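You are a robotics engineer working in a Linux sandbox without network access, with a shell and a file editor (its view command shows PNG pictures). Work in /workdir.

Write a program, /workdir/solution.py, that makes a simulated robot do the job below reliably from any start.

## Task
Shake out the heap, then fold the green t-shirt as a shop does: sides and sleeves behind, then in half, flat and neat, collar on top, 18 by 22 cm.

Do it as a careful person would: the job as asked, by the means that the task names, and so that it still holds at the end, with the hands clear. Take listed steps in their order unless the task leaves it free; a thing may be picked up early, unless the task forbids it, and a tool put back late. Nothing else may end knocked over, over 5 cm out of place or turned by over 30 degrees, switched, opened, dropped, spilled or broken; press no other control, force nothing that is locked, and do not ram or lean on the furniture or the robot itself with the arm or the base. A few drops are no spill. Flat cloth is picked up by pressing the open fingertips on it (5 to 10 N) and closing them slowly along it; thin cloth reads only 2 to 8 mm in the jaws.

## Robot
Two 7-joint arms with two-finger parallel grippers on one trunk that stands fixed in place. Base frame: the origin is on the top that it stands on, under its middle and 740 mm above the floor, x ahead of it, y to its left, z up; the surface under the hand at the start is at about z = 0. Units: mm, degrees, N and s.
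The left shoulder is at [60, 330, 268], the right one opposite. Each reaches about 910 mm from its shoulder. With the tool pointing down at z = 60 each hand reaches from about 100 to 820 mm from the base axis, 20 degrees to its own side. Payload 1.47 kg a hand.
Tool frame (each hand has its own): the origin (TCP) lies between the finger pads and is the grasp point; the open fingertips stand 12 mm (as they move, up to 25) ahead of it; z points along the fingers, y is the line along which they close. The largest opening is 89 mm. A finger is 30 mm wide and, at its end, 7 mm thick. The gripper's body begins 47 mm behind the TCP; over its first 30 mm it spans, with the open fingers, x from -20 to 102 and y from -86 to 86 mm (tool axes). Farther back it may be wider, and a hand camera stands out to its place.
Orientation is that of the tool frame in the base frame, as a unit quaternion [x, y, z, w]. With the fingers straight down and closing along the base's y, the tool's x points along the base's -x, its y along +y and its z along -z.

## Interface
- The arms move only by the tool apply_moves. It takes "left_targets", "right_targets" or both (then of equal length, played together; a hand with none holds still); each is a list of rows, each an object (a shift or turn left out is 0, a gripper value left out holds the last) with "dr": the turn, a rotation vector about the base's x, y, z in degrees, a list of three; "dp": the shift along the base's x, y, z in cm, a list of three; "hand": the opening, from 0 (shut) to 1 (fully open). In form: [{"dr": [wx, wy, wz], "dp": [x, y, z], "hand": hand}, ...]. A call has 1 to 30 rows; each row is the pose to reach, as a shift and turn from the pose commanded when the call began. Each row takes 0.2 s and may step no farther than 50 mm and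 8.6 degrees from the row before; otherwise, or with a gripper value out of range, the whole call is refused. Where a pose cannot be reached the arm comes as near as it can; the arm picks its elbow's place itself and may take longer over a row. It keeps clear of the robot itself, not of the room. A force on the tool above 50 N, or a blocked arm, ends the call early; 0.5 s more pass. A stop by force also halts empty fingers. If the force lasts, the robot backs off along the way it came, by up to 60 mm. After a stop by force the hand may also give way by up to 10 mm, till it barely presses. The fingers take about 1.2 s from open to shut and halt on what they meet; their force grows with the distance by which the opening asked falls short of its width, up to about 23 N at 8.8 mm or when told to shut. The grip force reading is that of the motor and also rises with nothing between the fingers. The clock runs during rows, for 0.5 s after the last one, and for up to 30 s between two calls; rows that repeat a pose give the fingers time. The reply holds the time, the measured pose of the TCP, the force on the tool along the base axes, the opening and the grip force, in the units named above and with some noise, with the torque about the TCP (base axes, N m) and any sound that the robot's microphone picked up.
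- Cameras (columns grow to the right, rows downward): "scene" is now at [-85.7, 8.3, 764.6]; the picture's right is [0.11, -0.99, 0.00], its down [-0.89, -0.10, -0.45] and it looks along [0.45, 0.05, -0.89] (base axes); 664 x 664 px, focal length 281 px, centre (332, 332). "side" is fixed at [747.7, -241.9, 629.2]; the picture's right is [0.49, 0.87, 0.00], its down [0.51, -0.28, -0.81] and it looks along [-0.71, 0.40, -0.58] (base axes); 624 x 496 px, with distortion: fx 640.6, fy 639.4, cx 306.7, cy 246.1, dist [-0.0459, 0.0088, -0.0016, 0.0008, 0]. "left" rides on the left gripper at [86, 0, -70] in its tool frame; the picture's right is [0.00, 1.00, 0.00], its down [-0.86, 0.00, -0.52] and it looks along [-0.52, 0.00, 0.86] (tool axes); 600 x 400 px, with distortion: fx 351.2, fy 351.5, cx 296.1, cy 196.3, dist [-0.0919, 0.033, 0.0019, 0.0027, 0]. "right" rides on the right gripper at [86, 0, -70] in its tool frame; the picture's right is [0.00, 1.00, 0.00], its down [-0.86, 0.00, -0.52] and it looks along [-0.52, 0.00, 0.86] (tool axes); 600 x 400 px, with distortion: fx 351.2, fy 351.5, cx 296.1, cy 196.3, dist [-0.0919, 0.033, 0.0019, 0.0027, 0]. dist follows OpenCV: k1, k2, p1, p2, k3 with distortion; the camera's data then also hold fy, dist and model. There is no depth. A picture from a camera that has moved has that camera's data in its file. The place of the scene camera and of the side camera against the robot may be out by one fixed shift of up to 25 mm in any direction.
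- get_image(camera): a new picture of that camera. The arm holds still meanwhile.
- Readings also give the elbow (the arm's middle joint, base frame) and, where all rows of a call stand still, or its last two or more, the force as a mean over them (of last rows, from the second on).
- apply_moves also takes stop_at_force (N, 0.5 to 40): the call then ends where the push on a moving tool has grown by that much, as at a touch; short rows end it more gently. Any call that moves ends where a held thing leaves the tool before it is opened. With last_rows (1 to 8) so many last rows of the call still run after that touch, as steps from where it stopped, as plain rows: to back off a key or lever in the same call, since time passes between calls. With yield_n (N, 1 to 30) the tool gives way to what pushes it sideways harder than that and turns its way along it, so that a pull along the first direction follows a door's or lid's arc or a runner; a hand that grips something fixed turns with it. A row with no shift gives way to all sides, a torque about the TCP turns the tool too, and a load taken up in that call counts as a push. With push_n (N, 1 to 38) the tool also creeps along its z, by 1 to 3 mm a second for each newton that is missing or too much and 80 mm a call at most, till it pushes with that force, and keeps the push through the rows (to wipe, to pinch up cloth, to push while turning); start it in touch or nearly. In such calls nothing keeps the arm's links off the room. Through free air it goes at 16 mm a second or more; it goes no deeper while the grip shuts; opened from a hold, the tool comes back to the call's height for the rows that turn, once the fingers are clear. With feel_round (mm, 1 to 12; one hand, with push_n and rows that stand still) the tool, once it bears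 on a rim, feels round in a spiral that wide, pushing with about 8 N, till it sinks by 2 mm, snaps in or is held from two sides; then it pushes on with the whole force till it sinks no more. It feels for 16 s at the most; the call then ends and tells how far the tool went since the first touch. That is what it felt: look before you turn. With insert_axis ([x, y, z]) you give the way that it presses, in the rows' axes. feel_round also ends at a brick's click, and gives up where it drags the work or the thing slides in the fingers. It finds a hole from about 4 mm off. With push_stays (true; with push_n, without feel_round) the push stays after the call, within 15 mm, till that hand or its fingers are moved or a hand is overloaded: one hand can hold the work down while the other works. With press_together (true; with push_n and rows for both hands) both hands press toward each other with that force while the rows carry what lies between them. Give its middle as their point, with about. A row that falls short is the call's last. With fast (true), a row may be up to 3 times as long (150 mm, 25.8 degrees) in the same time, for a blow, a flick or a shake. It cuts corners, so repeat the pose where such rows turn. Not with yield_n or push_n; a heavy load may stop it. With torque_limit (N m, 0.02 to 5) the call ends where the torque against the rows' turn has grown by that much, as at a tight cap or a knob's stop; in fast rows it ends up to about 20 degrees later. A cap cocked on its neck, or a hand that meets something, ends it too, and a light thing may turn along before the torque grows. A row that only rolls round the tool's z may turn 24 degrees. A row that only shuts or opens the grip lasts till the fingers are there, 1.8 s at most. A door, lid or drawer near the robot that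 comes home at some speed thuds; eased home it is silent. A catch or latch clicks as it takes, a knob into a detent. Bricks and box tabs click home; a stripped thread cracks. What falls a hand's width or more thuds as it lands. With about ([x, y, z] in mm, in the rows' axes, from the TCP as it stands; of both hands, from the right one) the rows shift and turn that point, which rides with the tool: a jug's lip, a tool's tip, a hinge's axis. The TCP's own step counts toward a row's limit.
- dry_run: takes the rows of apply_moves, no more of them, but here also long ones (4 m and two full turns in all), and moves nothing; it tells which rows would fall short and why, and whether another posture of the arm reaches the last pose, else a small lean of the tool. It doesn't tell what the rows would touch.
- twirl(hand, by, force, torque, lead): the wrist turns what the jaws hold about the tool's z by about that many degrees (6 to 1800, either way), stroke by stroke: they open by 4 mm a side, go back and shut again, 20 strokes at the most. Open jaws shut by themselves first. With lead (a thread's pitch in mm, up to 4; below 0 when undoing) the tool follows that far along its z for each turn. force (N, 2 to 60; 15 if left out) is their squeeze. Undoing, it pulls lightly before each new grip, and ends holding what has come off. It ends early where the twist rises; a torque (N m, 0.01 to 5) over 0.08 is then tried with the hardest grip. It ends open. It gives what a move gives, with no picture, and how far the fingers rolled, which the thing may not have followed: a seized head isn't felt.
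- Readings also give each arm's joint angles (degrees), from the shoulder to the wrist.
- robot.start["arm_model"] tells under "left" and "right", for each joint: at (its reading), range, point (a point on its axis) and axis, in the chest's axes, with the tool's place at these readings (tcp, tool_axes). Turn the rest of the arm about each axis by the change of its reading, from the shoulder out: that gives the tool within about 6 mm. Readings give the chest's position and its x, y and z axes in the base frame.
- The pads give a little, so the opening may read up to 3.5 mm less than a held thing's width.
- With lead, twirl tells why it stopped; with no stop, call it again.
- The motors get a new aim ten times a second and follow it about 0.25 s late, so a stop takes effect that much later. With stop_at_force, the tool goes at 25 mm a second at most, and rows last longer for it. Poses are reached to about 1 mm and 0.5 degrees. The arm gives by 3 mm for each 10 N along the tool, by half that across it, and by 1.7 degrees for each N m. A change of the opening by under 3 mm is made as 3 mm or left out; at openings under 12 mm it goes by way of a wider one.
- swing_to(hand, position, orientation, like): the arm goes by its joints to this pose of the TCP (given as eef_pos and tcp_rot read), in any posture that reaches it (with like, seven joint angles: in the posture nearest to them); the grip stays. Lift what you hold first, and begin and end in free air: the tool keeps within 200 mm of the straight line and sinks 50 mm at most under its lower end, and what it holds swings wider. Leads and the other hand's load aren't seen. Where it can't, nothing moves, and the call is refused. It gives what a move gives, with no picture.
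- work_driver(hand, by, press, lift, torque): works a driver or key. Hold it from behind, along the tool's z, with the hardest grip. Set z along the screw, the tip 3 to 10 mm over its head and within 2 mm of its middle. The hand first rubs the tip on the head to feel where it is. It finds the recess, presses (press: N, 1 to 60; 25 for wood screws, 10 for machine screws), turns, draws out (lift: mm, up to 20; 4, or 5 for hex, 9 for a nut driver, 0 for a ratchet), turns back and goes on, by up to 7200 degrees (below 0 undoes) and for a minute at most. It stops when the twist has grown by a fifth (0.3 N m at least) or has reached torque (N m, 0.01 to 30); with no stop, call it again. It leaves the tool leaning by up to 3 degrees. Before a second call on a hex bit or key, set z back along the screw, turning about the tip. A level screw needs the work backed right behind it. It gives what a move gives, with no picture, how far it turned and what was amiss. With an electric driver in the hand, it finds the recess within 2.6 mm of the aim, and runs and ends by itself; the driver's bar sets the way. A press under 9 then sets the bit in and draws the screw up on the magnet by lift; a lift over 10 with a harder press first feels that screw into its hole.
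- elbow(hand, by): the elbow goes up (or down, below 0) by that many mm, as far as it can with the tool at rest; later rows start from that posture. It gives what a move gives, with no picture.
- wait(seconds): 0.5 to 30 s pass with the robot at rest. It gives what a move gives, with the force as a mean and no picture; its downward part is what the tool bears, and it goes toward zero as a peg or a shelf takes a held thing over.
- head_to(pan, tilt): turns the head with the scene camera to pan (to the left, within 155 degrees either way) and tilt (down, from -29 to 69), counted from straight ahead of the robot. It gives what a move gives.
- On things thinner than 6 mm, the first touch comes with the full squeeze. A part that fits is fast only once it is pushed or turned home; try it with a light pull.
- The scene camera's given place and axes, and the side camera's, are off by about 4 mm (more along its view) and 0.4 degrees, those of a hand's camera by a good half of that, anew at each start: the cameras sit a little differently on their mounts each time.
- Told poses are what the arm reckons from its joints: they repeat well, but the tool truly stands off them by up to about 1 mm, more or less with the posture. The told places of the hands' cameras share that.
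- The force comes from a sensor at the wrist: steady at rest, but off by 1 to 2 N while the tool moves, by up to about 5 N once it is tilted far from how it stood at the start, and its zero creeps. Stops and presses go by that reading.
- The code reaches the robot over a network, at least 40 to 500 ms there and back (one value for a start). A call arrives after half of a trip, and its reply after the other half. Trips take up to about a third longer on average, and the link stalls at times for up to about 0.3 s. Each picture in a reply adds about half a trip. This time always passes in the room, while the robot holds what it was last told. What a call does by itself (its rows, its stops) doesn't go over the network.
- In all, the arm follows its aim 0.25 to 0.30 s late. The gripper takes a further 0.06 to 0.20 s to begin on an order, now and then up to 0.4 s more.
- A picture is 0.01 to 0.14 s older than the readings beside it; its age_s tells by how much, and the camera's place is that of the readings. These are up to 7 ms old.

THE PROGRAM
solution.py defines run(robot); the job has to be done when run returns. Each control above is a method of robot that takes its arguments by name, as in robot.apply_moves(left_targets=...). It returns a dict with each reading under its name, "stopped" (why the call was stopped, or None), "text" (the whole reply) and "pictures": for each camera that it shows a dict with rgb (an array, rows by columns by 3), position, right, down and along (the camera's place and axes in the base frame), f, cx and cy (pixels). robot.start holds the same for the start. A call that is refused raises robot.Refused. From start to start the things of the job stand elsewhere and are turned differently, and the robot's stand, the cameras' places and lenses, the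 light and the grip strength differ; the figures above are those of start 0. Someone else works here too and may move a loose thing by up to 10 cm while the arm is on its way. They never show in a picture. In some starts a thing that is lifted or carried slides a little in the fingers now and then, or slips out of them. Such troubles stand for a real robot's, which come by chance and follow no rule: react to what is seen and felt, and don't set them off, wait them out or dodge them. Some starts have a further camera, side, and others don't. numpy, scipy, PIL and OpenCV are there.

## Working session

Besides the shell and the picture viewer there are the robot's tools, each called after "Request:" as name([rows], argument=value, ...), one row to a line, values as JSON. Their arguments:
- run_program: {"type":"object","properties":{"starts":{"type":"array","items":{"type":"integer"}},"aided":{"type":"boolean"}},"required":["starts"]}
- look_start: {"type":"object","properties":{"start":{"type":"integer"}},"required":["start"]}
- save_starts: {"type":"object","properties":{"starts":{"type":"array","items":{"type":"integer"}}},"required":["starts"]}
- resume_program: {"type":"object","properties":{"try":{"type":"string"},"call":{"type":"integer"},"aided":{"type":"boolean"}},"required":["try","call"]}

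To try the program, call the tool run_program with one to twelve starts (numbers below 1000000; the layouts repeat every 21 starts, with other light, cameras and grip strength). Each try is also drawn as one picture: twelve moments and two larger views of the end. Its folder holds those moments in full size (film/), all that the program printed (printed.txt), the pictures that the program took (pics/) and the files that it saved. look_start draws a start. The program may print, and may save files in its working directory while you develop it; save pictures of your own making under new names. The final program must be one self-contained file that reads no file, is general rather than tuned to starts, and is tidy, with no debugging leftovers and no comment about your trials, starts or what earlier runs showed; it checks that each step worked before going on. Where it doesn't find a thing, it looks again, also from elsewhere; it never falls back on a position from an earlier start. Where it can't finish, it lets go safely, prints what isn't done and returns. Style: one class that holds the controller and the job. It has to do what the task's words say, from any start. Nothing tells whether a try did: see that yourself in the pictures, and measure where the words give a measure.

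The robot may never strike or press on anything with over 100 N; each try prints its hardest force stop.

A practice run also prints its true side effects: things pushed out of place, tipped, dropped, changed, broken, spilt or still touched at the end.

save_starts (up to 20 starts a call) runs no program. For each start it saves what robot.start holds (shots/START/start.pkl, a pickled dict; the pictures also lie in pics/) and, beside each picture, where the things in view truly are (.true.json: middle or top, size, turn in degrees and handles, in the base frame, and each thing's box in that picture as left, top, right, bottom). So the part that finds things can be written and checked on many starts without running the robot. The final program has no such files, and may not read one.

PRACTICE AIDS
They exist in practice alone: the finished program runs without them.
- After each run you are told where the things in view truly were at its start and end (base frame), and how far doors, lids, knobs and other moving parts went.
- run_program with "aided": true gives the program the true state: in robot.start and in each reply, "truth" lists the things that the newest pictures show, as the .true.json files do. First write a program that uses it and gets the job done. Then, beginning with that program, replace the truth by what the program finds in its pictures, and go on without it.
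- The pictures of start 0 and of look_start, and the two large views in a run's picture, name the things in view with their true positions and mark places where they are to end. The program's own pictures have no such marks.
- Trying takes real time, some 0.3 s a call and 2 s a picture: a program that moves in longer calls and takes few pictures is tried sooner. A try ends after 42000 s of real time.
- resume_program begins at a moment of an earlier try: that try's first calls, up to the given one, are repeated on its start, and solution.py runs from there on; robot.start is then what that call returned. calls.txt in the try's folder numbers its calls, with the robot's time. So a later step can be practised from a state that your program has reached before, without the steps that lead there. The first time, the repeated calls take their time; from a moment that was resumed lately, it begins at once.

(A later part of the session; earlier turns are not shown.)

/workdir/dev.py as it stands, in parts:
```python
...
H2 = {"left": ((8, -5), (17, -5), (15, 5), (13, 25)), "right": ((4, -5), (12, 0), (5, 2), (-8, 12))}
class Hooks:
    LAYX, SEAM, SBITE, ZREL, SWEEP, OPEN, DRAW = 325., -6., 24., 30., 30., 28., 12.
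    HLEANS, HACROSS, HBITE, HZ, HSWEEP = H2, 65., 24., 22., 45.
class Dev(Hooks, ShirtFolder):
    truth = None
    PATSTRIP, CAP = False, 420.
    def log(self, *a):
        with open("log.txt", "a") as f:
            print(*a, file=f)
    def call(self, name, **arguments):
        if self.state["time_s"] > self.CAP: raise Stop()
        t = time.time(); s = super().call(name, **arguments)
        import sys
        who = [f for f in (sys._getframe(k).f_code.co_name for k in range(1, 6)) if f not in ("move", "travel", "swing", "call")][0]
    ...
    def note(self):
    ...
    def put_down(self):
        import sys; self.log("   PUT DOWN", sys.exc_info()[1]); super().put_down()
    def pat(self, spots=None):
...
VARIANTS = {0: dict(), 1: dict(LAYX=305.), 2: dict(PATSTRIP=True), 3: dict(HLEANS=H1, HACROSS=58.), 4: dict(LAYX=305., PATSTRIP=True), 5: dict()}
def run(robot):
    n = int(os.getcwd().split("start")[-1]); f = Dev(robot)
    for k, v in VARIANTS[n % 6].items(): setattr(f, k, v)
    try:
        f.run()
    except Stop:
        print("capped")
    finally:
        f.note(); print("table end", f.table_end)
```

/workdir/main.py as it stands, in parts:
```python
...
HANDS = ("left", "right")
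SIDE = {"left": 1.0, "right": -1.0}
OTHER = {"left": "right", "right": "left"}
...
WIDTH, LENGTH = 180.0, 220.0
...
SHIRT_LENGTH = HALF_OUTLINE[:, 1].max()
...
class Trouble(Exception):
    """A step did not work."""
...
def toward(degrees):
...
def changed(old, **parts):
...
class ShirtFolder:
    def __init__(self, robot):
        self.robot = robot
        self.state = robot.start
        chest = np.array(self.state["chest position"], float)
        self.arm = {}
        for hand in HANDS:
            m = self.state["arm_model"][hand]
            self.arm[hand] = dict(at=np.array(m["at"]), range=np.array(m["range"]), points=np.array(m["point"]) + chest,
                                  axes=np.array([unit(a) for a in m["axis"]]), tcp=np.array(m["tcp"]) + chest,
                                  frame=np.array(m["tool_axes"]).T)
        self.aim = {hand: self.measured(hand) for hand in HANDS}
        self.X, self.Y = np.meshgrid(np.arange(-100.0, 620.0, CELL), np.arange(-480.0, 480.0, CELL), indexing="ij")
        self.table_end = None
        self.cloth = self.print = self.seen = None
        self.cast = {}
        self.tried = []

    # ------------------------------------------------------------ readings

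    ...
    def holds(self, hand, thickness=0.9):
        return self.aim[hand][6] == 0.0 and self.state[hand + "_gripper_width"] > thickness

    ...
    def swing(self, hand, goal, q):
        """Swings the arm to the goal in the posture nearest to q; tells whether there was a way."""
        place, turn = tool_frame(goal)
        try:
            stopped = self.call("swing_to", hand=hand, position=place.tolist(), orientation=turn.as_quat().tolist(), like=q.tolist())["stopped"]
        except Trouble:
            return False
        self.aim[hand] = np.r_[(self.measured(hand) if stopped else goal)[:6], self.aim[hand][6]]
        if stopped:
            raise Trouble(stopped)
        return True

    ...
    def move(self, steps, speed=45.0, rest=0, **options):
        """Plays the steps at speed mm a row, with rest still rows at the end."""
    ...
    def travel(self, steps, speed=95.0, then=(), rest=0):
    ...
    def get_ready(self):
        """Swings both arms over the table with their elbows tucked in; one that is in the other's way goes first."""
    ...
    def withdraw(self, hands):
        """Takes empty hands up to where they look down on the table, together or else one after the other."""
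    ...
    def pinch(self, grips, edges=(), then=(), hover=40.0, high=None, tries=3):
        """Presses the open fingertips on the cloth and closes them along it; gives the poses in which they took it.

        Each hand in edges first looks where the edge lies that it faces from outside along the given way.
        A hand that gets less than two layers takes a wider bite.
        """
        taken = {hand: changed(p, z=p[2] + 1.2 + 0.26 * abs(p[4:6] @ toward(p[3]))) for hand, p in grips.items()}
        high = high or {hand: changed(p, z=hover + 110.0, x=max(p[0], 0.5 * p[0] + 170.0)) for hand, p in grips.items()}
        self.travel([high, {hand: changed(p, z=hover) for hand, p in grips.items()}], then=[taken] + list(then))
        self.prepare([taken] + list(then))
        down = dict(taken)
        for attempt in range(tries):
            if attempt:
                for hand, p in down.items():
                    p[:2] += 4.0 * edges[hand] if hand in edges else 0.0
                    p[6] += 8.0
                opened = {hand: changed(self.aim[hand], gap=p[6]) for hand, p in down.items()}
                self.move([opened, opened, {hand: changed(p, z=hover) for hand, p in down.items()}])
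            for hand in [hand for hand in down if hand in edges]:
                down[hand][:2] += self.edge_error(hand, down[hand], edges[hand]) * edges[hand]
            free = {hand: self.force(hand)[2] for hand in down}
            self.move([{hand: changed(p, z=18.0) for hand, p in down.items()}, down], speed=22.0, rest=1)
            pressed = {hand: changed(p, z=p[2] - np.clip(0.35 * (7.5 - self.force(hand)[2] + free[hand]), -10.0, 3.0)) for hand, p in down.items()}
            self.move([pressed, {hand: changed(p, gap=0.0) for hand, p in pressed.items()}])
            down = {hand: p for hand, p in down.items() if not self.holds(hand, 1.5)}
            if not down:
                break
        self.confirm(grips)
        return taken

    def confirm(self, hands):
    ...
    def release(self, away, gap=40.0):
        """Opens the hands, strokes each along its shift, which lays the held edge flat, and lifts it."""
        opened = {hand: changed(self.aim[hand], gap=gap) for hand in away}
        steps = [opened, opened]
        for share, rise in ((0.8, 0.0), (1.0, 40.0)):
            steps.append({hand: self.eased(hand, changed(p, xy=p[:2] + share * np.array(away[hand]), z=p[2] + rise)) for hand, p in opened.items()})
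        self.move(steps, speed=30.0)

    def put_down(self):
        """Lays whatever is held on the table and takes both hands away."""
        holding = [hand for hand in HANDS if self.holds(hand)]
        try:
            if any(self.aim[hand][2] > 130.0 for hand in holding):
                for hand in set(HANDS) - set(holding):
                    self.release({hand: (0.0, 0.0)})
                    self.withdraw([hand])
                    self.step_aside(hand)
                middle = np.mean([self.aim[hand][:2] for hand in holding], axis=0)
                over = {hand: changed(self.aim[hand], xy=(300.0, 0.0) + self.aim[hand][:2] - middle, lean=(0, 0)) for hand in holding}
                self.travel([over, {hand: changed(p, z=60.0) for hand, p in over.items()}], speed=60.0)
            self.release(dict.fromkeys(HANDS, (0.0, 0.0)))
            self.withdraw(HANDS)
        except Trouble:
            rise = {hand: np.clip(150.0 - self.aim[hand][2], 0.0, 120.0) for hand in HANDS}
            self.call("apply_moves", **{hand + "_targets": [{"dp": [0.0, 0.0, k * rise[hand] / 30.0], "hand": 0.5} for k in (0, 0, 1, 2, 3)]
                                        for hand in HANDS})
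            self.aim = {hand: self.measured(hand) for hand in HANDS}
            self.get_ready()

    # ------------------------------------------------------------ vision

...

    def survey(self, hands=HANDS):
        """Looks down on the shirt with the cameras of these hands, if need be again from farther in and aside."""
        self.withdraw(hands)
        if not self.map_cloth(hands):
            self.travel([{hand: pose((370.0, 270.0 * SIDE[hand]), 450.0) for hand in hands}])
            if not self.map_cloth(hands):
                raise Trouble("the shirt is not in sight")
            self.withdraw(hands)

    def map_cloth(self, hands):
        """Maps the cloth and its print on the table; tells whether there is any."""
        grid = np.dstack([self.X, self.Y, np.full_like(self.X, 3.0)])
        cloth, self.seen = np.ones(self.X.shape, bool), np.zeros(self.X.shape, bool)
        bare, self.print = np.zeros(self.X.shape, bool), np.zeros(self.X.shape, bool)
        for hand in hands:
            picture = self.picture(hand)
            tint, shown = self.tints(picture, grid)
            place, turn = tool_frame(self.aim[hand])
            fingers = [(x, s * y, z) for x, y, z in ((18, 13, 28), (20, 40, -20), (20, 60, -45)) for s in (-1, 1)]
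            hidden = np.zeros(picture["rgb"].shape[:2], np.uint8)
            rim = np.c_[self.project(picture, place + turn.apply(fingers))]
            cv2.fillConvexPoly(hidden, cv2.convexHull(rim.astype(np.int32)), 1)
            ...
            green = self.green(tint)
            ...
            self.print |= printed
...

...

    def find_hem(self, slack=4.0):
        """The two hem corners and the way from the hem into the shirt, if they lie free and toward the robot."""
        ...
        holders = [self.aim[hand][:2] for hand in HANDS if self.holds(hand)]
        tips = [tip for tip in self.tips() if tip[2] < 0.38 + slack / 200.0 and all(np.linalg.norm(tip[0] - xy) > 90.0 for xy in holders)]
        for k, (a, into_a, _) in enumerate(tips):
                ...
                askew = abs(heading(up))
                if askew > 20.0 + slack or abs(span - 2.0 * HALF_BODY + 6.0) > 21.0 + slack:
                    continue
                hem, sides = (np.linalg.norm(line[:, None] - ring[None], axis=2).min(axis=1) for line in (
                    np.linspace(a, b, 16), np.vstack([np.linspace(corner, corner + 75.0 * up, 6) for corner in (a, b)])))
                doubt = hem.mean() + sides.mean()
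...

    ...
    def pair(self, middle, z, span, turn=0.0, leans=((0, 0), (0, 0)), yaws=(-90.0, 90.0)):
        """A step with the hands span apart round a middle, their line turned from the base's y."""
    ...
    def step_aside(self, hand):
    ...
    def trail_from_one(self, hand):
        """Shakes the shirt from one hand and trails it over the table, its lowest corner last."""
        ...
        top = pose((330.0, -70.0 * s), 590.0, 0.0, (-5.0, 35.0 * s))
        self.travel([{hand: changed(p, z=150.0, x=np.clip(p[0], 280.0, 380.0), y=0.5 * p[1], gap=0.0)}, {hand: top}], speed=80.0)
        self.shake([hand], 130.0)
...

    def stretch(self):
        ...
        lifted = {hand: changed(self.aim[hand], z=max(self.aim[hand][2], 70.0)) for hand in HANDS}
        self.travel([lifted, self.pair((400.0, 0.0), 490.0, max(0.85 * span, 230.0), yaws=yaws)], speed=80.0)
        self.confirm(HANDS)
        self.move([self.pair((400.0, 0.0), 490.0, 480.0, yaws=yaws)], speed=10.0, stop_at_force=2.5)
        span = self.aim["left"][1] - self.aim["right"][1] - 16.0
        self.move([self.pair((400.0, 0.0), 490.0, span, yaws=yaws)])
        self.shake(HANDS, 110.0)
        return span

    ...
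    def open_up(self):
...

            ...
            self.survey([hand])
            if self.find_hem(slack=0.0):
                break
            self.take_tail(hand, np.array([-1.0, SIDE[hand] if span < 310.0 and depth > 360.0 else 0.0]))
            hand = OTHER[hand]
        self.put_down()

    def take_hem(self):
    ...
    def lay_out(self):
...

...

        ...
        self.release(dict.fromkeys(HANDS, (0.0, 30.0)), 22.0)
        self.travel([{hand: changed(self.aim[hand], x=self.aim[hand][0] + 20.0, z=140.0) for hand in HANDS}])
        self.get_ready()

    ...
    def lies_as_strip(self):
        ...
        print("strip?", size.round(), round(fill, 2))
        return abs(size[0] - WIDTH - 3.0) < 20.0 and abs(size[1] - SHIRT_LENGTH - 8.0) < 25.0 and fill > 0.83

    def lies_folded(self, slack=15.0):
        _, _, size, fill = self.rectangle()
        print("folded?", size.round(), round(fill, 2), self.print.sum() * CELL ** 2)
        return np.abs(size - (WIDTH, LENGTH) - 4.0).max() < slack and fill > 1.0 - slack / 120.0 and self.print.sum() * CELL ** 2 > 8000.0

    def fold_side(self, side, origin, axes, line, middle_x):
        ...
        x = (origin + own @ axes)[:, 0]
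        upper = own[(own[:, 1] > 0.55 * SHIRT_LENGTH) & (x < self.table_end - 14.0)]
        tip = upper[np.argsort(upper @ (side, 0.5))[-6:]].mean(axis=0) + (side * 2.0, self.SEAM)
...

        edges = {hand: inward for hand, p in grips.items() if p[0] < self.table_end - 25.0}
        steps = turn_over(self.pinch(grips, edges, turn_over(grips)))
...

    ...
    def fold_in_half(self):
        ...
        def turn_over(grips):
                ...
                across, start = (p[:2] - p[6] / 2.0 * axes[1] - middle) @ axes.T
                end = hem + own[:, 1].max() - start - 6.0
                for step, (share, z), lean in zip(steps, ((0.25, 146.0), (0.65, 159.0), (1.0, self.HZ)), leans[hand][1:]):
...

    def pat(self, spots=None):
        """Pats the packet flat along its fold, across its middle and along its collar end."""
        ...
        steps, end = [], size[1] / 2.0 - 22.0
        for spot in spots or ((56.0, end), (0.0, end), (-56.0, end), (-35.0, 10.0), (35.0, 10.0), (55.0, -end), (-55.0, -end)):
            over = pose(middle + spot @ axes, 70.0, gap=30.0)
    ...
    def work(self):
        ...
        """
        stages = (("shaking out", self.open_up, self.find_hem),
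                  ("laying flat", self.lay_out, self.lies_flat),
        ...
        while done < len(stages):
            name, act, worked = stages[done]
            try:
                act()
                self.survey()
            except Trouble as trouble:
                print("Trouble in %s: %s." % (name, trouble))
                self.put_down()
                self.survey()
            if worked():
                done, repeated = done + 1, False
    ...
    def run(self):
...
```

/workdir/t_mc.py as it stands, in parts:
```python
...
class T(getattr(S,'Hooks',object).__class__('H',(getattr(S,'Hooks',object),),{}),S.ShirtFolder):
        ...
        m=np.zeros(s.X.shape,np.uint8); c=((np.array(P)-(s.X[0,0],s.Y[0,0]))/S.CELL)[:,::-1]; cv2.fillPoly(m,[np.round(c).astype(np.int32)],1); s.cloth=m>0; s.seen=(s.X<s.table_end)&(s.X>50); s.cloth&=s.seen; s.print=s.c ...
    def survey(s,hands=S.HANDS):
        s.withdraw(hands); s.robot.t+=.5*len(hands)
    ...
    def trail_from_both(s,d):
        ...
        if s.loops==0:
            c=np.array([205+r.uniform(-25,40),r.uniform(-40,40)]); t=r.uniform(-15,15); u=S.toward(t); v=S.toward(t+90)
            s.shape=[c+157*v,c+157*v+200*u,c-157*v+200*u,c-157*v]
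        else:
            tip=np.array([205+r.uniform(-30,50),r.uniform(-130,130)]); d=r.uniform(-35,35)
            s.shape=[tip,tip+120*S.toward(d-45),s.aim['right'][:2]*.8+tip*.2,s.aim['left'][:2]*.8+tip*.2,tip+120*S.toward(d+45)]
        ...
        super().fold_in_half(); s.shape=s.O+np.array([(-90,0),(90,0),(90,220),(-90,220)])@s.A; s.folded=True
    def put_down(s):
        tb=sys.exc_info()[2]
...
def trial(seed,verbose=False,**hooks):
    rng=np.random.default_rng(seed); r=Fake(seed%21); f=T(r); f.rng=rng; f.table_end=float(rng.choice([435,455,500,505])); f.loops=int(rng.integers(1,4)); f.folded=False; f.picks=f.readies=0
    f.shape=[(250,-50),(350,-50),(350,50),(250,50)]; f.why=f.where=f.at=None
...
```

```bash
cd /workdir && python - <<'EOF'
s=open('main.py').read()
def rep(a,b):
    global s
    assert s.count(a)==1,(s.count(a),a)
    s=s.replace(a,b)

# 3 put_down
a=s.index('    def put_down(self):'); b=s.index('        except Trouble:\n            rise')
s=s[:a]+'''    def put_down(self, gather=False):
        """Lets go and takes both hands away; a shirt that hangs, or is to be gathered, is first trailed from one hand."""
        holding = [hand for hand in HANDS if self.holds(hand)]
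        try:
            if any(gather or self.aim[hand][2] > 130.0 for hand in holding):
                keeper = max(holding, key=lambda hand: SIDE[hand] * self.aim[hand][1])
                self.release({OTHER[keeper]: (0.0, 0.0)})
                self.withdraw([OTHER[keeper]])
                self.step_aside(OTHER[keeper])
                self.trail_from_one(keeper)
            self.release(dict.fromkeys(HANDS, (0.0, 0.0)))
            self.withdraw(HANDS)
'''+s[b:]
rep('''changed(p, z=150.0, x=np.clip(p[0], 280.0, 380.0), y=0.5 * p[1], gap=0.0)''','''changed(p, z=max(p[2], 150.0), x=np.clip(p[0], 280.0, 380.0), y=0.5 * p[1], gap=0.0)''')
# 4 hem
rep('def find_hem(self, slack=4.0):','def find_hem(self, slack=15.0):')
rep('tip[2] < 0.38 + slack / 200.0','tip[2] < 0.38 + slack / 150.0')
rep('if askew > 20.0 + slack or','if askew > 19.0 + slack / 5.0 or')
rep('corner + 75.0 * up','corner + 60.0 * up')
rep('''            if self.find_hem(slack=0.0):
                break
''','''            if self.find_hem(slack=12.0 if span > 395.0 else 0.0):
                self.put_down()
                return
''')
rep('''            hand = OTHER[hand]
        self.put_down()
''','''            hand = OTHER[hand]
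        raise Trouble("the hem has not come free")
''')
rep('''                print("Trouble in %s: %s." % (name, trouble))
                self.put_down()
''','''                print("Trouble in %s: %s." % (name, trouble))
                self.put_down(gather=not done)
                self.get_ready()
''')
# 6 stretch
rep('''        self.travel([lifted, self.pair((400.0, 0.0), 490.0, max(0.85 * span, 230.0), yaws=yaws)], speed=80.0)
        self.confirm(HANDS)
        self.move([self.pair((400.0, 0.0), 490.0, 480.0, yaws=yaws)], speed=10.0, stop_at_force=2.5)
        span = self.aim["left"][1] - self.aim["right"][1] - 16.0
        self.move([self.pair((400.0, 0.0), 490.0, span, yaws=yaws)])
''','''        y = (lifted["left"][1] + lifted["right"][1]) / 2.0
        uncrossed = {hand: changed(p, y=y + SIDE[hand] * max(SIDE[hand] * (p[1] - y), 70.0), z=p[2] + 40.0) for hand, p in lifted.items()}
        middle = np.array([385.0, 0.0])
        self.travel([lifted, uncrossed, self.pair(middle, 490.0, max(0.85 * span, 230.0), yaws=yaws)], speed=80.0)
        self.confirm(HANDS)
        self.move([self.pair(middle, 490.0, 480.0, yaws=yaws)], speed=10.0, stop_at_force=2.5)
        span = self.aim["left"][1] - self.aim["right"][1] - 16.0
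        self.move([self.pair(middle, 490.0, span, yaws=yaws)])
''')
# 7 half fold and survey height
rep('end = hem + own[:, 1].max() - start - 6.0','end = hem + own[:, 1].max() - start - self.HEND')
rep('''    def survey(self, hands=HANDS):
        """Looks down on the shirt with the cameras of these hands, if need be again from farther in and aside."""
        self.withdraw(hands)
        if not self.map_cloth(hands):''','''    def survey(self, hands=HANDS, height=3.0):
        """Looks down on the shirt with the cameras of these hands, if need be again from farther in and aside."""
        self.withdraw(hands)
        if not self.map_cloth(hands, height):''')
rep('''            if not self.map_cloth(hands):
                raise''','''            if not self.map_cloth(hands, height):
                raise''')
rep('''    def map_cloth(self, hands):
        """Maps the cloth and its print on the table; tells whether there is any."""
        grid = np.dstack([self.X, self.Y, np.full_like(self.X, 3.0)])''','''    def map_cloth(self, hands, height):
        """Maps the cloth, whose rim lies at about this height, and its print; tells whether there is any."""
        grid = np.dstack([self.X, self.Y, np.full_like(self.X, height)])''')
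rep('abs(size[0] - WIDTH - 3.0) < 20.0 and abs(size[1] - SHIRT_LENGTH - 8.0) < 25.0','abs(size[0] - WIDTH) < 20.0 and abs(size[1] - SHIRT_LENGTH - 8.0) < 25.0')
rep('def lies_folded(self, slack=15.0):','def lies_folded(self, slack=18.0):')
rep('np.abs(size - (WIDTH, LENGTH) - 4.0).max() < slack','np.abs(size - (WIDTH, LENGTH)).max() < slack')
a=s.index('        stages = (("shaking out"'); b=s.index('        self.get_ready()\n        self.survey()\n        done')
s=s[:a]+'''        stages = (("shaking out", self.open_up, self.find_hem, 3.0),
                  ("laying flat", self.lay_out, self.lies_flat, 3.0),
                  ("folding the near side", self.fold_near_side, self.lies_half_folded, 3.0),
                  ("folding the far side", self.fold_far_side, self.lies_as_strip, 10.0),
                  ("folding in half", self.fold_in_half, lambda: self.lies_folded(26.0), 12.0),
                  ("patting flat", self.pat, self.lies_folded, 12.0))
'''+s[b:]
rep('''            name, act, worked = stages[done]
            try:
                act()
                self.survey()
''','''            name, act, worked, height = stages[done]
            try:
                act()
                self.survey(height=height)
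''')
rep('''                self.get_ready()
                self.survey()
            if worked''','''                self.get_ready()
                self.survey(height=height)
            if worked''')
open('main.py','w').write(s)

d=open('dev.py').read()
d=d.replace("LAYX, SEAM, SBITE, ZREL, SWEEP, OPEN, DRAW = 325., -6.","SEAM, SBITE, ZREL, SWEEP, OPEN, DRAW = -6.")
d=d.replace("HLEANS, HACROSS, HBITE, HZ, HSWEEP = H2, 65., 24., 22., 45.","HLEANS, HACROSS, HBITE, HZ, HSWEEP, HEND = H2, 65., 29., 22., 45., 18.")
d=d.replace('''    def put_down(self):
        import sys; self.log("   PUT DOWN", sys.exc_info()[1]); super().put_down()''','''    def put_down(self, **k):
        import sys; self.log("   PUT DOWN", k, sys.exc_info()[1]); super().put_down(**k)''')
a=d.index('    def pat(self, spots=None):'); b=d.index('def run(robot)')
d=d[:a]+'''    def pat(self):
        self.CAP += 30; self.note(); super().pat()
    def lay_out(self):
        self.CAP = max(self.CAP, min(self.state["time_s"] + 200., 520.)); super().lay_out()

VARIANTS = {k: dict() for k in range(6)}
'''+d[b:]
d=d.replace("PATSTRIP, CAP = False, 420.","CAP = 330.")
open('dev.py','w').write(d)
s=open('main.py').read()
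rep('def pat(self, spots=None):','def pat(self):')
rep('for spot in spots or (','for spot in (')
open('main.py','w').write(s)

t=open('t_mc.py').read()
t=t.replace("def survey(s,hands=S.HANDS):","def survey(s,hands=S.HANDS,height=3):")
t=t.replace("def put_down(s):","def put_down(s,**k):").replace("super().put_down()","super().put_down(**k)")
t=t.replace("t=r.uniform(-15,15); u=S.toward(t)","t=r.uniform(-21,21); u=S.toward(t)")
t=t.replace("tip=np.array([205+r.uniform(-30,50),r.uniform(-130,130)])","tip=np.array([195+r.uniform(-30,50),r.uniform(-190,190)])")
open('t_mc.py','w').write(t)
EOF
cat main.py dev.py > solution.py; (timeout 550 python t_mc.py 0 18 > v/mc1.txt 2>&1 & timeout 550 python t_mc.py 18 36 > v/mc2.txt 2>&1; wait); cat v/mc1.txt v/mc2.txt
```

```text
0 505.0 t 96 calls 42 {'miss': 2, 'room': 7, 'arms': 71} ready 1 restart None None
Shaking out did not work; beginning anew.

1 455.0 t 94 calls 41 {'miss': 2, 'room': 9, 'arms': 78} ready 1 restart None None
Shaking out did not work; beginning anew.

2 505.0 t 69 calls 30 {'miss': 2, 'room': 18, 'arms': 81} ready 1 restart None None
Shaking out did not work; beginning anew.

3 505.0 t 69 calls 30 {'miss': 1, 'room': 22, 'arms': 81} ready 1 restart None None
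Shaking out did not work; beginning anew.

4 500.0 t 123 calls 52 {'miss': 1, 'room': 8, 'arms': 41} ready 1 restart None None
Shaking out did not work; beginning anew.

5 500.0 t 127 calls 54 {'miss': 2, 'room': 6, 'arms': 79} ready 1 restart None None
Shaking out did not work; beginning anew.

6 455.0 t 95 calls 41 {'miss': 1, 'room': 16, 'arms': 43} ready 1 restart None None
Shaking out did not work; beginning anew.

7 505.0 t 315 calls 137 {'miss': 2, 'room': 0, 'arms': 31} ready 2 the hem has not come free [] {'left': [211, -145, -1, -57, 0, 0, 0], 'right': [410, -184, 30, 0, 20, -12, 0]}
8 500.0 t 70 calls 30 {'miss': 2, 'room': 20, 'arms': 81} ready 1 restart None None
Shaking out did not work; beginning anew.

9 455.0 t 121 calls 52 {'miss': 2, 'room': 19, 'arms': 41} ready 1 restart None None
Shaking out did not work; beginning anew.

10 505.0 t 121 calls 54 {'miss': 1, 'room': 10, 'arms': 75} ready 1 restart None None
Shaking out did not work; beginning anew.

11 435.0 t 67 calls 30 {'miss': 1, 'room': 23, 'arms': 78} ready 1 restart None None
Shaking out did not work; beginning anew.

12 500.0 t 67 calls 30 {'miss': 1, 'room': 21, 'arms': 81} ready 1 restart None None
Shaking out did not work; beginning anew.

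13 505.0 t 121 calls 52 {'miss': 2, 'room': 11, 'arms': 51} ready 1 restart None None
Shaking out did not work; beginning anew.

14 435.0 t 119 calls 52 {'miss': 2, 'room': 2, 'arms': 60} ready 1 restart None None
Shaking out did not work; beginning anew.

15 505.0 t 119 calls 52 {'miss': 1, 'room': 13, 'arms': 49} ready 1 restart None None
Shaking out did not work; beginning anew.

16 500.0 t 97 calls 41 {'miss': 1, 'room': 8, 'arms': 80} ready 1 restart None None
Shaking out did not work; beginning anew.

17 500.0 t 118 calls 52 {'miss': 2, 'room': 16, 'arms': 55} ready 1 restart None None
Shaking out did not work; beginning anew.

18 505.0 t 94 calls 41 {'miss': 2, 'room': 20, 'arms': 76} ready 1 restart None None
Shaking out did not work; beginning anew.

19 500.0 t 94 calls 41 {'miss': 2, 'room': 21, 'arms': 49} ready 1 restart None None
Shaking out did not work; beginning anew.

20 505.0 t 68 calls 30 {'miss': 1, 'room': 15, 'arms': 80} ready 1 restart None None
Shaking out did not work; beginning anew.

21 455.0 t 120 calls 52 {'miss': 1, 'room': 2, 'arms': 79} ready 1 restart None None
Shaking out did not work; beginning anew.

22 505.0 t 96 calls 42 {'miss': 2, 'room': 10, 'arms': 77} ready 1 restart None None
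Shaking out did not work; beginning anew.

23 435.0 t 317 calls 138 {'miss': 2, 'room': 7, 'arms': 36} ready 2 the hem has not come free [] {'left': [340, 184, 30, 0, 20, 12, 0], 'right': [192, 83, -1, 87, 0, 0, 0]}
24 455.0 t 71 calls 30 {'miss': 1, 'room': 21, 'arms': 79} ready 1 restart None None
Shaking out did not work; beginning anew.

25 500.0 t 67 calls 30 {'miss': 2, 'room': 19, 'arms': 79} ready 1 restart None None
Shaking out did not work; beginning anew.

26 505.0 t 313 calls 137 {'miss': 2, 'room': 1, 'arms': 48} ready 2 the hem has not come free [] {'left': [210, 92, -1, -76, 0, 0, 0], 'right': [410, -176, 30, 0, 20, -12, 0]}
27 435.0 t 121 calls 52 {'miss': 2, 'room': 17, 'arms': 43} ready 1 restart None None
Shaking out did not work; beginning anew.

28 500.0 t 123 calls 52 {'miss': 1, 'room': 15, 'arms': 62} ready 1 restart None None
Shaking out did not work; beginning anew.

29 505.0 t 70 calls 30 {'miss': 1, 'room': 21, 'arms': 79} ready 1 restart None None
Shaking out did not work; beginning anew.

30 435.0 t 315 calls 139 {'miss': 2, 'room': 4, 'arms': 41} ready 2 the hem has not come free [] {'left': [340, 222, 30, 0, 20, 12, 0], 'right': [218, -63, -1, 95, 0, 0, 0]}
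31 500.0 t 124 calls 52 {'miss': 2, 'room': 4, 'arms': 23} ready 1 restart None None
Shaking out did not work; beginning anew.

32 505.0 t 67 calls 30 {'miss': 1, 'room': 22, 'arms': 80} ready 1 restart None None
Shaking out did not work; beginning anew.

33 505.0 t 94 calls 41 {'miss': 2, 'room': 10, 'arms': 69} ready 1 restart None None
Shaking out did not work; beginning anew.

34 435.0 t 72 calls 30 {'miss': 2, 'room': 21, 'arms': 81} ready 1 restart None None
Shaking out did not work; beginning anew.

35 435.0 t 94 calls 41 {'miss': 2, 'room': 17, 'arms': 34} ready 1 restart None None
Shaking out did not work; beginning anew.
```

```bash
cd /workdir && python - <<'EOF'
s=open('main.py').read()
def rep(a,b):
    global s
    assert s.count(a)==1,(s.count(a),a)
    s=s.replace(a,b)
rep('''        self.tried = []
''','''        self.tried = []
        self.pinching = set()
''')
rep('''return self.aim[hand][6] == 0.0 and self.state''','''return hand in self.pinching and self.state''')
rep('''                self.move([opened, opened, {hand: changed(p, z=hover) for hand, p in down.items()}])
''','''                self.pinching -= set(down)
                self.move([opened, opened, {hand: changed(p, z=hover) for hand, p in down.items()}])
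''')
rep('''            down = {hand: p for hand, p in down.items() if not self.holds(hand, 1.5)}
''','''            self.pinching |= set(down)
            down = {hand: p for hand, p in down.items() if not self.holds(hand, 1.5)}
''')
rep('''        steps = [opened, opened]
        for share''','''        self.pinching -= set(away)
        steps = [opened, opened]
        for share''')
rep('''            rise = {hand: np.clip''','''            self.pinching.clear()
            rise = {hand: np.clip''')
open('main.py','w').write(s)
EOF
cat main.py dev.py > solution.py; (timeout 550 python t_mc.py 0 18 > v/mc1.txt 2>&1 & timeout 550 python t_mc.py 18 36 > v/mc2.txt 2>&1; wait); cat v/mc1.txt v/mc2.txt
```

```text
0 505.0 t 202 calls 89 {'miss': 2, 'room': -4, 'arms': 20} ready 2 ok
1 455.0 t 203 calls 89 {'miss': 2, 'room': -2, 'arms': 25} ready 2 ok
2 505.0 t 171 calls 75 {'miss': 2, 'room': -8, 'arms': 20} ready 2 ok
3 505.0 t 179 calls 79 {'miss': 2, 'room': -5, 'arms': 18} ready 2 ok
4 500.0 t 227 calls 98 {'miss': 2, 'room': -5, 'arms': 19} ready 2 ok
5 500.0 t 230 calls 100 {'miss': 2, 'room': -6, 'arms': 14} ready 2 ok
6 455.0 t 165 calls 74 {'miss': 12, 'room': -15, 'arms': 24} ready 5 the arms have too little room for a move ['lay_out', 'lay_out', 'travel'] {'left': [192, 210, 48, 0, 18, -7, 22], 'right': [474, 210, 48, 176, -14, 0, 22]}
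7 505.0 t 315 calls 137 {'miss': 2, 'room': 0, 'arms': 31} ready 2 the hem has not come free [] {'left': [211, -145, -1, -57, 0, 0, 0], 'right': [410, -184, 30, 0, 20, -12, 0]}
8 500.0 t 181 calls 80 {'miss': 2, 'room': -14, 'arms': 17} ready 2 ok
9 455.0 t 163 calls 71 {'miss': 2, 'room': 5, 'arms': 40} ready 4 the arms have too little room for a move ['fold_near_side', 'fold_side', 'fold_side', 'pinch'] {'left': [173, 179, 40, -93, 3, -16, 26], 'right': [77, -126, 40, 87, 5, 11, 30]}
10 505.0 t 220 calls 98 {'miss': 2, 'room': -7, 'arms': 19} ready 2 ok
11 435.0 t 174 calls 77 {'miss': 2, 'room': -5, 'arms': 18} ready 2 ok
12 500.0 t 175 calls 78 {'miss': 2, 'room': -7, 'arms': 18} ready 2 ok
13 505.0 t 222 calls 97 {'miss': 2, 'room': -8, 'arms': 19} ready 2 ok
14 435.0 t 232 calls 102 {'miss': 2, 'room': -6, 'arms': 18} ready 2 ok
15 505.0 t 224 calls 99 {'miss': 2, 'room': -5, 'arms': 22} ready 2 ok
16 500.0 t 203 calls 88 {'miss': 2, 'room': -6, 'arms': 18} ready 2 ok
17 500.0 t 224 calls 99 {'miss': 2, 'room': -5, 'arms': 18} ready 2 ok
18 505.0 t 194 calls 85 {'miss': 2, 'room': -8, 'arms': 16} ready 2 ok
19 500.0 t 196 calls 86 {'miss': 2, 'room': -3, 'arms': 24} ready 2 ok
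20 505.0 t 174 calls 77 {'miss': 2, 'room': -4, 'arms': 18} ready 2 ok
21 455.0 t 226 calls 99 {'miss': 2, 'room': -3, 'arms': 23} ready 2 ok
22 505.0 t 200 calls 88 {'miss': 2, 'room': -4, 'arms': 23} ready 2 ok
23 435.0 t 317 calls 138 {'miss': 2, 'room': 7, 'arms': 36} ready 2 the hem has not come free [] {'left': [340, 184, 30, 0, 20, 12, 0], 'right': [192, 83, -1, 87, 0, 0, 0]}
24 455.0 t 159 calls 70 {'miss': 11, 'room': -11, 'arms': 21} ready 6 the arms have too little room for a move ['fold_near_side', 'fold_side', 'fold_side', 'pinch'] {'left': [179, 191, 40, -93, 3, -18, 26], 'right': [79, -112, 40, 87, 5, 8, 30]}
25 500.0 t 173 calls 77 {'miss': 2, 'room': -6, 'arms': 19} ready 2 ok
26 505.0 t 313 calls 137 {'miss': 2, 'room': 1, 'arms': 48} ready 2 the hem has not come free [] {'left': [210, 92, -1, -76, 0, 0, 0], 'right': [410, -176, 30, 0, 20, -12, 0]}
27 435.0 t 233 calls 101 {'miss': 2, 'room': -2, 'arms': 27} ready 2 ok
28 500.0 t 229 calls 99 {'miss': 2, 'room': -6, 'arms': 15} ready 2 ok
29 505.0 t 174 calls 76 {'miss': 1, 'room': -6, 'arms': 15} ready 2 ok
30 435.0 t 313 calls 138 {'miss': 2, 'room': 4, 'arms': 41} ready 2 the hem has not come free [] {'left': [340, 222, 30, 0, 20, 12, 0], 'right': [218, -63, -1, 95, 0, 0, 0]}
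31 500.0 t 232 calls 100 {'miss': 2, 'room': -6, 'arms': 16} ready 2 ok
32 505.0 t 173 calls 77 {'miss': 2, 'room': -8, 'arms': 16} ready 2 ok
33 505.0 t 199 calls 88 {'miss': 2, 'room': -5, 'arms': 21} ready 2 ok
34 435.0 t 183 calls 79 {'miss': 2, 'room': -6, 'arms': 20} ready 2 ok
35 435.0 t 128 calls 58 {'miss': 2, 'room': 7, 'arms': 34} ready 4 the arms have too little room for a move ['fold_near_side', 'fold_side', 'fold_side', 'pinch', 'travel'] {'left': [430, 170, 430, 0, 0, 0, 0], 'right': [430, -170, 430, 0, 0, 0, 0]}
```

```bash
cd /workdir && cat t_dbg.py t_dbg2.py; timeout 300 python t_dbg.py 6 2>&1 | tail -40
```

```text
from t_mc import *
np.set_printoptions(linewidth=200,suppress=True,precision=0)
import functools; print=functools.partial(print,file=sys.stderr)
old=T.shortfall
def check(s,steps):
    v=old(s,steps)
    if v>0:
        rows=s.rows(steps,35.,15.); F={h:s.follow(h,s.joints(h)[None],rows[h]) for h in S.HANDS}
        print('mutual',s.clearance(F['left'][0],F['right'][0]).ravel())
        for h in S.HANDS:
            print(h,'q0',s.joints(h),'margin',F[h][1].ravel()); print('   elbow',F[h][0][::3,0,11,:3].astype(int).tolist()); print('   ',np.array(rows[h][::4]).astype(int).tolist())
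    return v
T.shortfall=check
for k in sys.argv[1:]: trial(int(k))
import sys,numpy as np, t_mc, fakebot, solution as S
old=fakebot.Fake.apply_moves
def am(s,**k):
    w=s.worst['room']; s.worst['room']=99; r=old(s,**k)
    who=[f for f in (sys._getframe(j).f_code.co_name for j in range(1,7)) if f not in ('move','travel','call')][0]
    if s.worst['room']<-8 or who=='pat': print(who,round(s.worst['room']),[np.round(r[h+'_eef_pos']).tolist() for h in S.HANDS],s.q['left'].round(),np.round(r["left_elbow"]),file=sys.stderr)
    s.worst['room']=min(w,s.worst['room']); return r
fakebot.Fake.apply_moves=am
for k in sys.argv[1:]: t_mc.trial(int(k))
    [[192, 210, 48, 0, 18, -7, 22], [192, 210, 68, 0, 21, -8, 40]]
right q0 [ 22.  60.  56.  77. -65.  67. -89.] margin [2. 2. 2. 2. 2. 2.]
   elbow [[293, -190, 387], [293, -190, 387]]
    [[474, 209, 48, 175, -14, 0, 22], [474, 209, 68, 175, -14, 0, 40]]
mutual [25. 25. 25. 25. 19.  5.]
left q0 [ 14. -27.  25. 167.  18.  58.  22.] margin [37. 37. 37. 37. 39. 40.]
   elbow [[-31, 330, 551], [-31, 330, 551]]
    [[192, 210, 48, 0, 18, -7, 22], [192, 210, 68, 0, 21, -8, 40]]
right q0 [ 22.  60.  56.  77. -65.  67. -89.] margin [2. 2. 2. 2. 2. 2.]
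   elbow [[293, -190, 387], [293, -190, 387]]
    [[474, 209, 48, 175, -14, 0, 22], [474, 209, 68, 175, -14, 0, 40]]
mutual [25. 20.  8.  1. -5.]
left q0 [ 15. -26.  24. 167.  18.  58.  23.] margin [35. 36. 38. 37. 35.]
   elbow [[-29, 332, 551], [-22, 328, 553]]
    [[192, 210, 48, 0, 18, -7, 22], [212, 210, 140, 0, 26, -9, 22]]
right q0 [ 21.  61.  57.  76. -67.  68. -88.] margin [0. 0. 0. 1. 1.]
   elbow [[296, -191, 384], [286, -191, 402]]
    [[474, 209, 48, 175, -14, 0, 22], [494, 209, 140, 175, -14, 0, 22]]
mutual [25. 20.  8.  1. -5.]
left q0 [ 15. -26.  24. 167.  18.  58.  23.] margin [35. 36. 38. 37. 35.]
   elbow [[-29, 332, 551], [-22, 328, 553]]
    [[192, 210, 48, 0, 18, -7, 22], [212, 210, 140, 0, 26, -9, 22]]
right q0 [ 21.  61.  57.  76. -67.  68. -88.] margin [0. 0. 0. 1. 1.]
   elbow [[296, -191, 384], [286, -191, 402]]
    [[474, 209, 48, 175, -14, 0, 22], [494, 209, 140, 175, -14, 0, 22]]
mutual [25. 25. 25. 25. 19.  5.]
left q0 [ 15. -26.  24. 167.  18.  58.  23.] margin [35. 35. 35. 35. 37. 38.]
   elbow [[-29, 332, 551], [-29, 332, 551]]
    [[192, 210, 48, 0, 18, -7, 22], [192, 210, 68, 0, 21, -8, 40]]
right q0 [ 21.  61.  57.  76. -67.  68. -88.] margin [0. 0. 0. 0. 0. 1.]
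   elbow [[296, -191, 384], [296, -191, 384]]
    [[474, 209, 48, 175, -14, 0, 22], [474, 209, 68, 175, -14, 0, 40]]
mutual [25. 25. 25. 25. 19.  5.]
left q0 [ 15. -26.  24. 167.  18.  58.  23.] margin [35. 35. 35. 35. 37. 38.]
   elbow [[-29, 332, 551], [-29, 332, 551]]
    [[192, 210, 48, 0, 18, -7, 22], [192, 210, 68, 0, 21, -8, 40]]
right q0 [ 21.  61.  57.  76. -67.  68. -88.] margin [0. 0. 0. 0. 0. 1.]
   elbow [[296, -191, 384], [296, -191, 384]]
    [[474, 209, 48, 175, -14, 0, 22], [474, 209, 68, 175, -14, 0, 40]]
6 455.0 t 165 calls 74 {'miss': 12, 'room': -15, 'arms': 24} ready 5 the arms have too little room for a move ['lay_out', 'lay_out', 'travel'] {'left': [192, 210, 48, 0, 18, -7, 22], 'right': [474, 210, 48, 176, -14, 0, 22]}
```

```bash
cd /workdir && python - <<'EOF'
s=open('main.py').read()
def rep(a,b):
    global s
    assert s.count(a)==1,(s.count(a),a)
    s=s.replace(a,b)
rep('''changed(self.aim[hand], x=self.aim[hand][0] + 20.0, z=140.0)''','''changed(self.aim[hand], x=self.aim[hand][0] + 20.0, z=130.0, lean=(0, 0))''')
rep('''upper = own[(own[:, 1] > 0.55 * SHIRT_LENGTH) & (x < self.table_end - 14.0)]''','''upper = own[(own[:, 1] > 0.55 * SHIRT_LENGTH) & (x > 85.0) & (x < self.table_end - 14.0)]''')
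rep('''if p[0] < self.table_end - 25.0}''','''if 102.0 < p[0] < self.table_end - 25.0}''')
open('main.py','w').write(s)
t=open('t_mc.py').read()
t=t.replace("rng.choice([435,455,500,505])","rng.choice([452,458,500,505])")
t=t.replace("t=r.uniform(-21,21); u=S.toward(t)","t=r.uniform(-18.5,18.5); u=S.toward(t)")
open('t_mc.py','w').write(t)
EOF
cat main.py dev.py > solution.py; (timeout 570 python t_mc.py 0 30 > v/mc1.txt 2>&1 & timeout 570 python t_mc.py 30 60 > v/mc2.txt 2>&1; wait); cat v/mc1.txt v/mc2.txt | awk '{print}' | cut -c1-330
```

```text
0 505.0 t 243 calls 107 {'miss': 2, 'room': -6, 'arms': 12} ready 3 the arms have too little room for a move ['lay_out', 'lay_out', 'travel'] {'left': [242, 210, 48, 0, 10, -3, 22], 'right': [524, 210, 48, 176, -14, 0, 22]}
1 458.0 t 204 calls 90 {'miss': 2, 'room': -3, 'arms': 25} ready 2 ok
2 505.0 t 171 calls 75 {'miss': 2, 'room': -8, 'arms': 20} ready 2 ok
3 505.0 t 141 calls 62 {'miss': 2, 'room': -7, 'arms': 12} ready 3 the arms have too little room for a move ['lay_out', 'lay_out', 'travel'] {'left': [242, 210, 48, 0, 10, -3, 22], 'right': [524, 210, 48, 176, -14, 0, 22]}
4 500.0 t 227 calls 98 {'miss': 2, 'room': -5, 'arms': 19} ready 2 ok
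5 500.0 t 230 calls 100 {'miss': 2, 'room': -6, 'arms': 14} ready 2 ok
6 458.0 t 199 calls 87 {'miss': 9, 'room': -3, 'arms': 21} ready 2 ok
7 505.0 t 195 calls 87 {'miss': 2, 'room': -3, 'arms': 22} ready 2 ok
8 500.0 t 146 calls 64 {'miss': 2, 'room': -5, 'arms': 10} ready 3 the arms have too little room for a move ['lay_out', 'lay_out', 'travel'] {'left': [237, 210, 48, 0, 11, -3, 22], 'right': [519, 210, 48, 176, -14, 0, 22]}
9 458.0 t 227 calls 99 {'miss': 2, 'room': -5, 'arms': 21} ready 2 ok
10 505.0 t 220 calls 98 {'miss': 2, 'room': -7, 'arms': 19} ready 2 ok
11 452.0 t 173 calls 77 {'miss': 2, 'room': -5, 'arms': 19} ready 2 ok
12 500.0 t 139 calls 62 {'miss': 2, 'room': -5, 'arms': 10} ready 3 the arms have too little room for a move ['lay_out', 'lay_out', 'travel'] {'left': [237, 210, 48, 0, 11, -3, 22], 'right': [519, 210, 48, 176, -14, 0, 22]}
13 505.0 t 222 calls 97 {'miss': 2, 'room': -8, 'arms': 19} ready 2 ok
14 452.0 t 227 calls 100 {'miss': 4, 'room': -6, 'arms': 19} ready 2 ok
15 505.0 t 224 calls 99 {'miss': 2, 'room': -5, 'arms': 22} ready 2 ok
16 500.0 t 203 calls 88 {'miss': 2, 'room': -6, 'arms': 18} ready 2 ok
17 500.0 t 264 calls 116 {'miss': 2, 'room': -4, 'arms': 18} ready 3 the arms have too little room for a move ['lay_out', 'lay_out', 'travel'] {'left': [237, 210, 48, 0, 11, -3, 22], 'right': [519, 210, 48, 176, -14, 0, 22]}
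18 505.0 t 194 calls 85 {'miss': 2, 'room': -8, 'arms': 16} ready 2 ok
19 500.0 t 196 calls 86 {'miss': 2, 'room': -3, 'arms': 24} ready 2 ok
20 505.0 t 178 calls 79 {'miss': 2, 'room': -4, 'arms': 18} ready 2 ok
21 458.0 t 226 calls 99 {'miss': 2, 'room': -3, 'arms': 23} ready 2 ok
22 505.0 t 200 calls 88 {'miss': 2, 'room': -4, 'arms': 23} ready 2 ok
23 452.0 t 219 calls 98 {'miss': 12, 'room': -4, 'arms': 20} ready 2 ok
24 458.0 t 176 calls 76 {'miss': 5, 'room': -4, 'arms': 20} ready 2 ok
25 500.0 t 173 calls 77 {'miss': 2, 'room': -6, 'arms': 19} ready 2 ok
26 505.0 t 200 calls 88 {'miss': 2, 'room': -4, 'arms': 19} ready 2 ok
27 452.0 t 232 calls 100 {'miss': 2, 'room': -2, 'arms': 25} ready 2 ok
28 500.0 t 189 calls 81 {'miss': 2, 'room': -5, 'arms': 10} ready 3 the arms have too little room for a move ['lay_out', 'lay_out', 'travel'] {'left': [237, 210, 48, 0, 11, -3, 22], 'right': [519, 210, 48, 176, -14, 0, 22]}
29 505.0 t 174 calls 76 {'miss': 1, 'room': -6, 'arms': 15} ready 2 ok
30 452.0 t 177 calls 77 {'miss': 5, 'room': -3, 'arms': 26} ready 2 ok
31 500.0 t 273 calls 118 {'miss': 2, 'room': -5, 'arms': 11} ready 3 the arms have too little room for a move ['lay_out', 'lay_out', 'travel'] {'left': [237, 210, 48, 0, 11, -3, 22], 'right': [519, 210, 48, 176, -14, 0, 22]}
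32 505.0 t 138 calls 61 {'miss': 2, 'room': -6, 'arms': 13} ready 3 the arms have too little room for a move ['lay_out', 'lay_out', 'travel'] {'left': [242, 210, 48, 0, 10, -3, 22], 'right': [524, 210, 48, 176, -14, 0, 22]}
33 505.0 t 164 calls 72 {'miss': 2, 'room': -6, 'arms': 12} ready 3 the arms have too little room for a move ['lay_out', 'lay_out', 'travel'] {'left': [242, 210, 48, 0, 10, -3, 22], 'right': [524, 210, 48, 176, -14, 0, 22]}
34 452.0 t 180 calls 78 {'miss': 2, 'room': -6, 'arms': 19} ready 2 ok
35 452.0 t 199 calls 87 {'miss': 2, 'room': -5, 'arms': 20} ready 2 ok
36 458.0 t 169 calls 75 {'miss': 8, 'room': -4, 'arms': 21} ready 2 ok
37 452.0 t 226 calls 100 {'miss': 10, 'room': -5, 'arms': 18} ready 2 ok
38 452.0 t 202 calls 89 {'miss': 10, 'room': -5, 'arms': 21} ready 2 ok
39 505.0 t 165 calls 72 {'miss': 2, 'room': -5, 'arms': 14} ready 3 the arms have too little room for a move ['lay_out', 'lay_out', 'travel'] {'left': [242, 210, 48, 0, 10, -3, 22], 'right': [524, 210, 48, 176, -14, 0, 22]}
40 500.0 t 194 calls 86 {'miss': 2, 'room': -6, 'arms': 9} ready 3 the arms have too little room for a move ['lay_out', 'lay_out', 'travel'] {'left': [237, 210, 48, 0, 11, -3, 22], 'right': [519, 210, 48, 176, -14, 0, 22]}
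41 500.0 t 223 calls 98 {'miss': 2, 'room': -5, 'arms': 20} ready 2 ok
42 452.0 t 225 calls 99 {'miss': 10, 'room': -5, 'arms': 20} ready 2 ok
43 500.0 t 158 calls 70 {'miss': 2, 'room': -5, 'arms': 10} ready 3 the arms have too little room for a move ['lay_out', 'lay_out', 'travel'] {'left': [237, 210, 48, 0, 11, -3, 22], 'right': [519, 210, 48, 176, -14, 0, 22]}
44 500.0 t 173 calls 76 {'miss': 2, 'room': -3, 'arms': 23} ready 2 ok
45 505.0 t 198 calls 87 {'miss': 2, 'room': -14, 'arms': 13} ready 2 ok
46 500.0 t 223 calls 97 {'miss': 2, 'room': -2, 'arms': 23} ready 2 ok
47 452.0 t 234 calls 102 {'miss': 7, 'room': -6, 'arms': 20} ready 2 ok
48 452.0 t 194 calls 87 {'miss': 13, 'room': -4, 'arms': 22} ready 2 ok
49 452.0 t 208 calls 91 {'miss': 9, 'room': -5, 'arms': 19} ready 2 ok
50 505.0 t 273 calls 121 {'miss': 2, 'room': -6, 'arms': 12} ready 3 the arms have too little room for a move ['lay_out', 'lay_out', 'travel'] {'left': [242, 210, 48, 0, 10, -3, 22], 'right': [524, 210, 48, 176, -14, 0, 22]}
51 458.0 t 220 calls 98 {'miss': 5, 'room': -6, 'arms': 20} ready 2 ok
52 505.0 t 243 calls 107 {'miss': 2, 'room': -5, 'arms': 14} ready 3 the arms have too little room for a move ['lay_out', 'lay_out', 'travel'] {'left': [242, 210, 48, 0, 10, -3, 22], 'right': [524, 210, 48, 176, -14, 0, 22]}
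53 505.0 t 171 calls 76 {'miss': 1, 'room': -5, 'arms': 19} ready 2 ok
54 458.0 t 174 calls 77 {'miss': 2, 'room': -5, 'arms': 14} ready 2 ok
55 505.0 t 189 calls 83 {'miss': 2, 'room': -6, 'arms': 13} ready 3 the arms have too little room for a move ['lay_out', 'lay_out', 'travel'] {'left': [242, 210, 48, 0, 10, -3, 22], 'right': [524, 210, 48, 176, -14, 0, 22]}
56 458.0 t 232 calls 100 {'miss': 2, 'room': -5, 'arms': 16} ready 2 ok
57 452.0 t 321 calls 141 {'miss': 2, 'room': 5, 'arms': 40} ready 2 the hem has not come free [] {'left': [325, 82, -1, -19, 0, 0, 0], 'right': [357, -145, 30, 0, 20, -12, 0]}
58 500.0 t 169 calls 75 {'miss': 2, 'room': -5, 'arms': 15} ready 2 ok
59 505.0 t 244 calls 109 {'miss': 2, 'room': -8, 'arms': 12} ready 3 the arms have too little room for a move ['lay_out', 'lay_out', 'travel'] {'left': [242, 210, 48, 0, 10, -3, 22], 'right': [524, 210, 48, 176, -14, 0, 22]}
```

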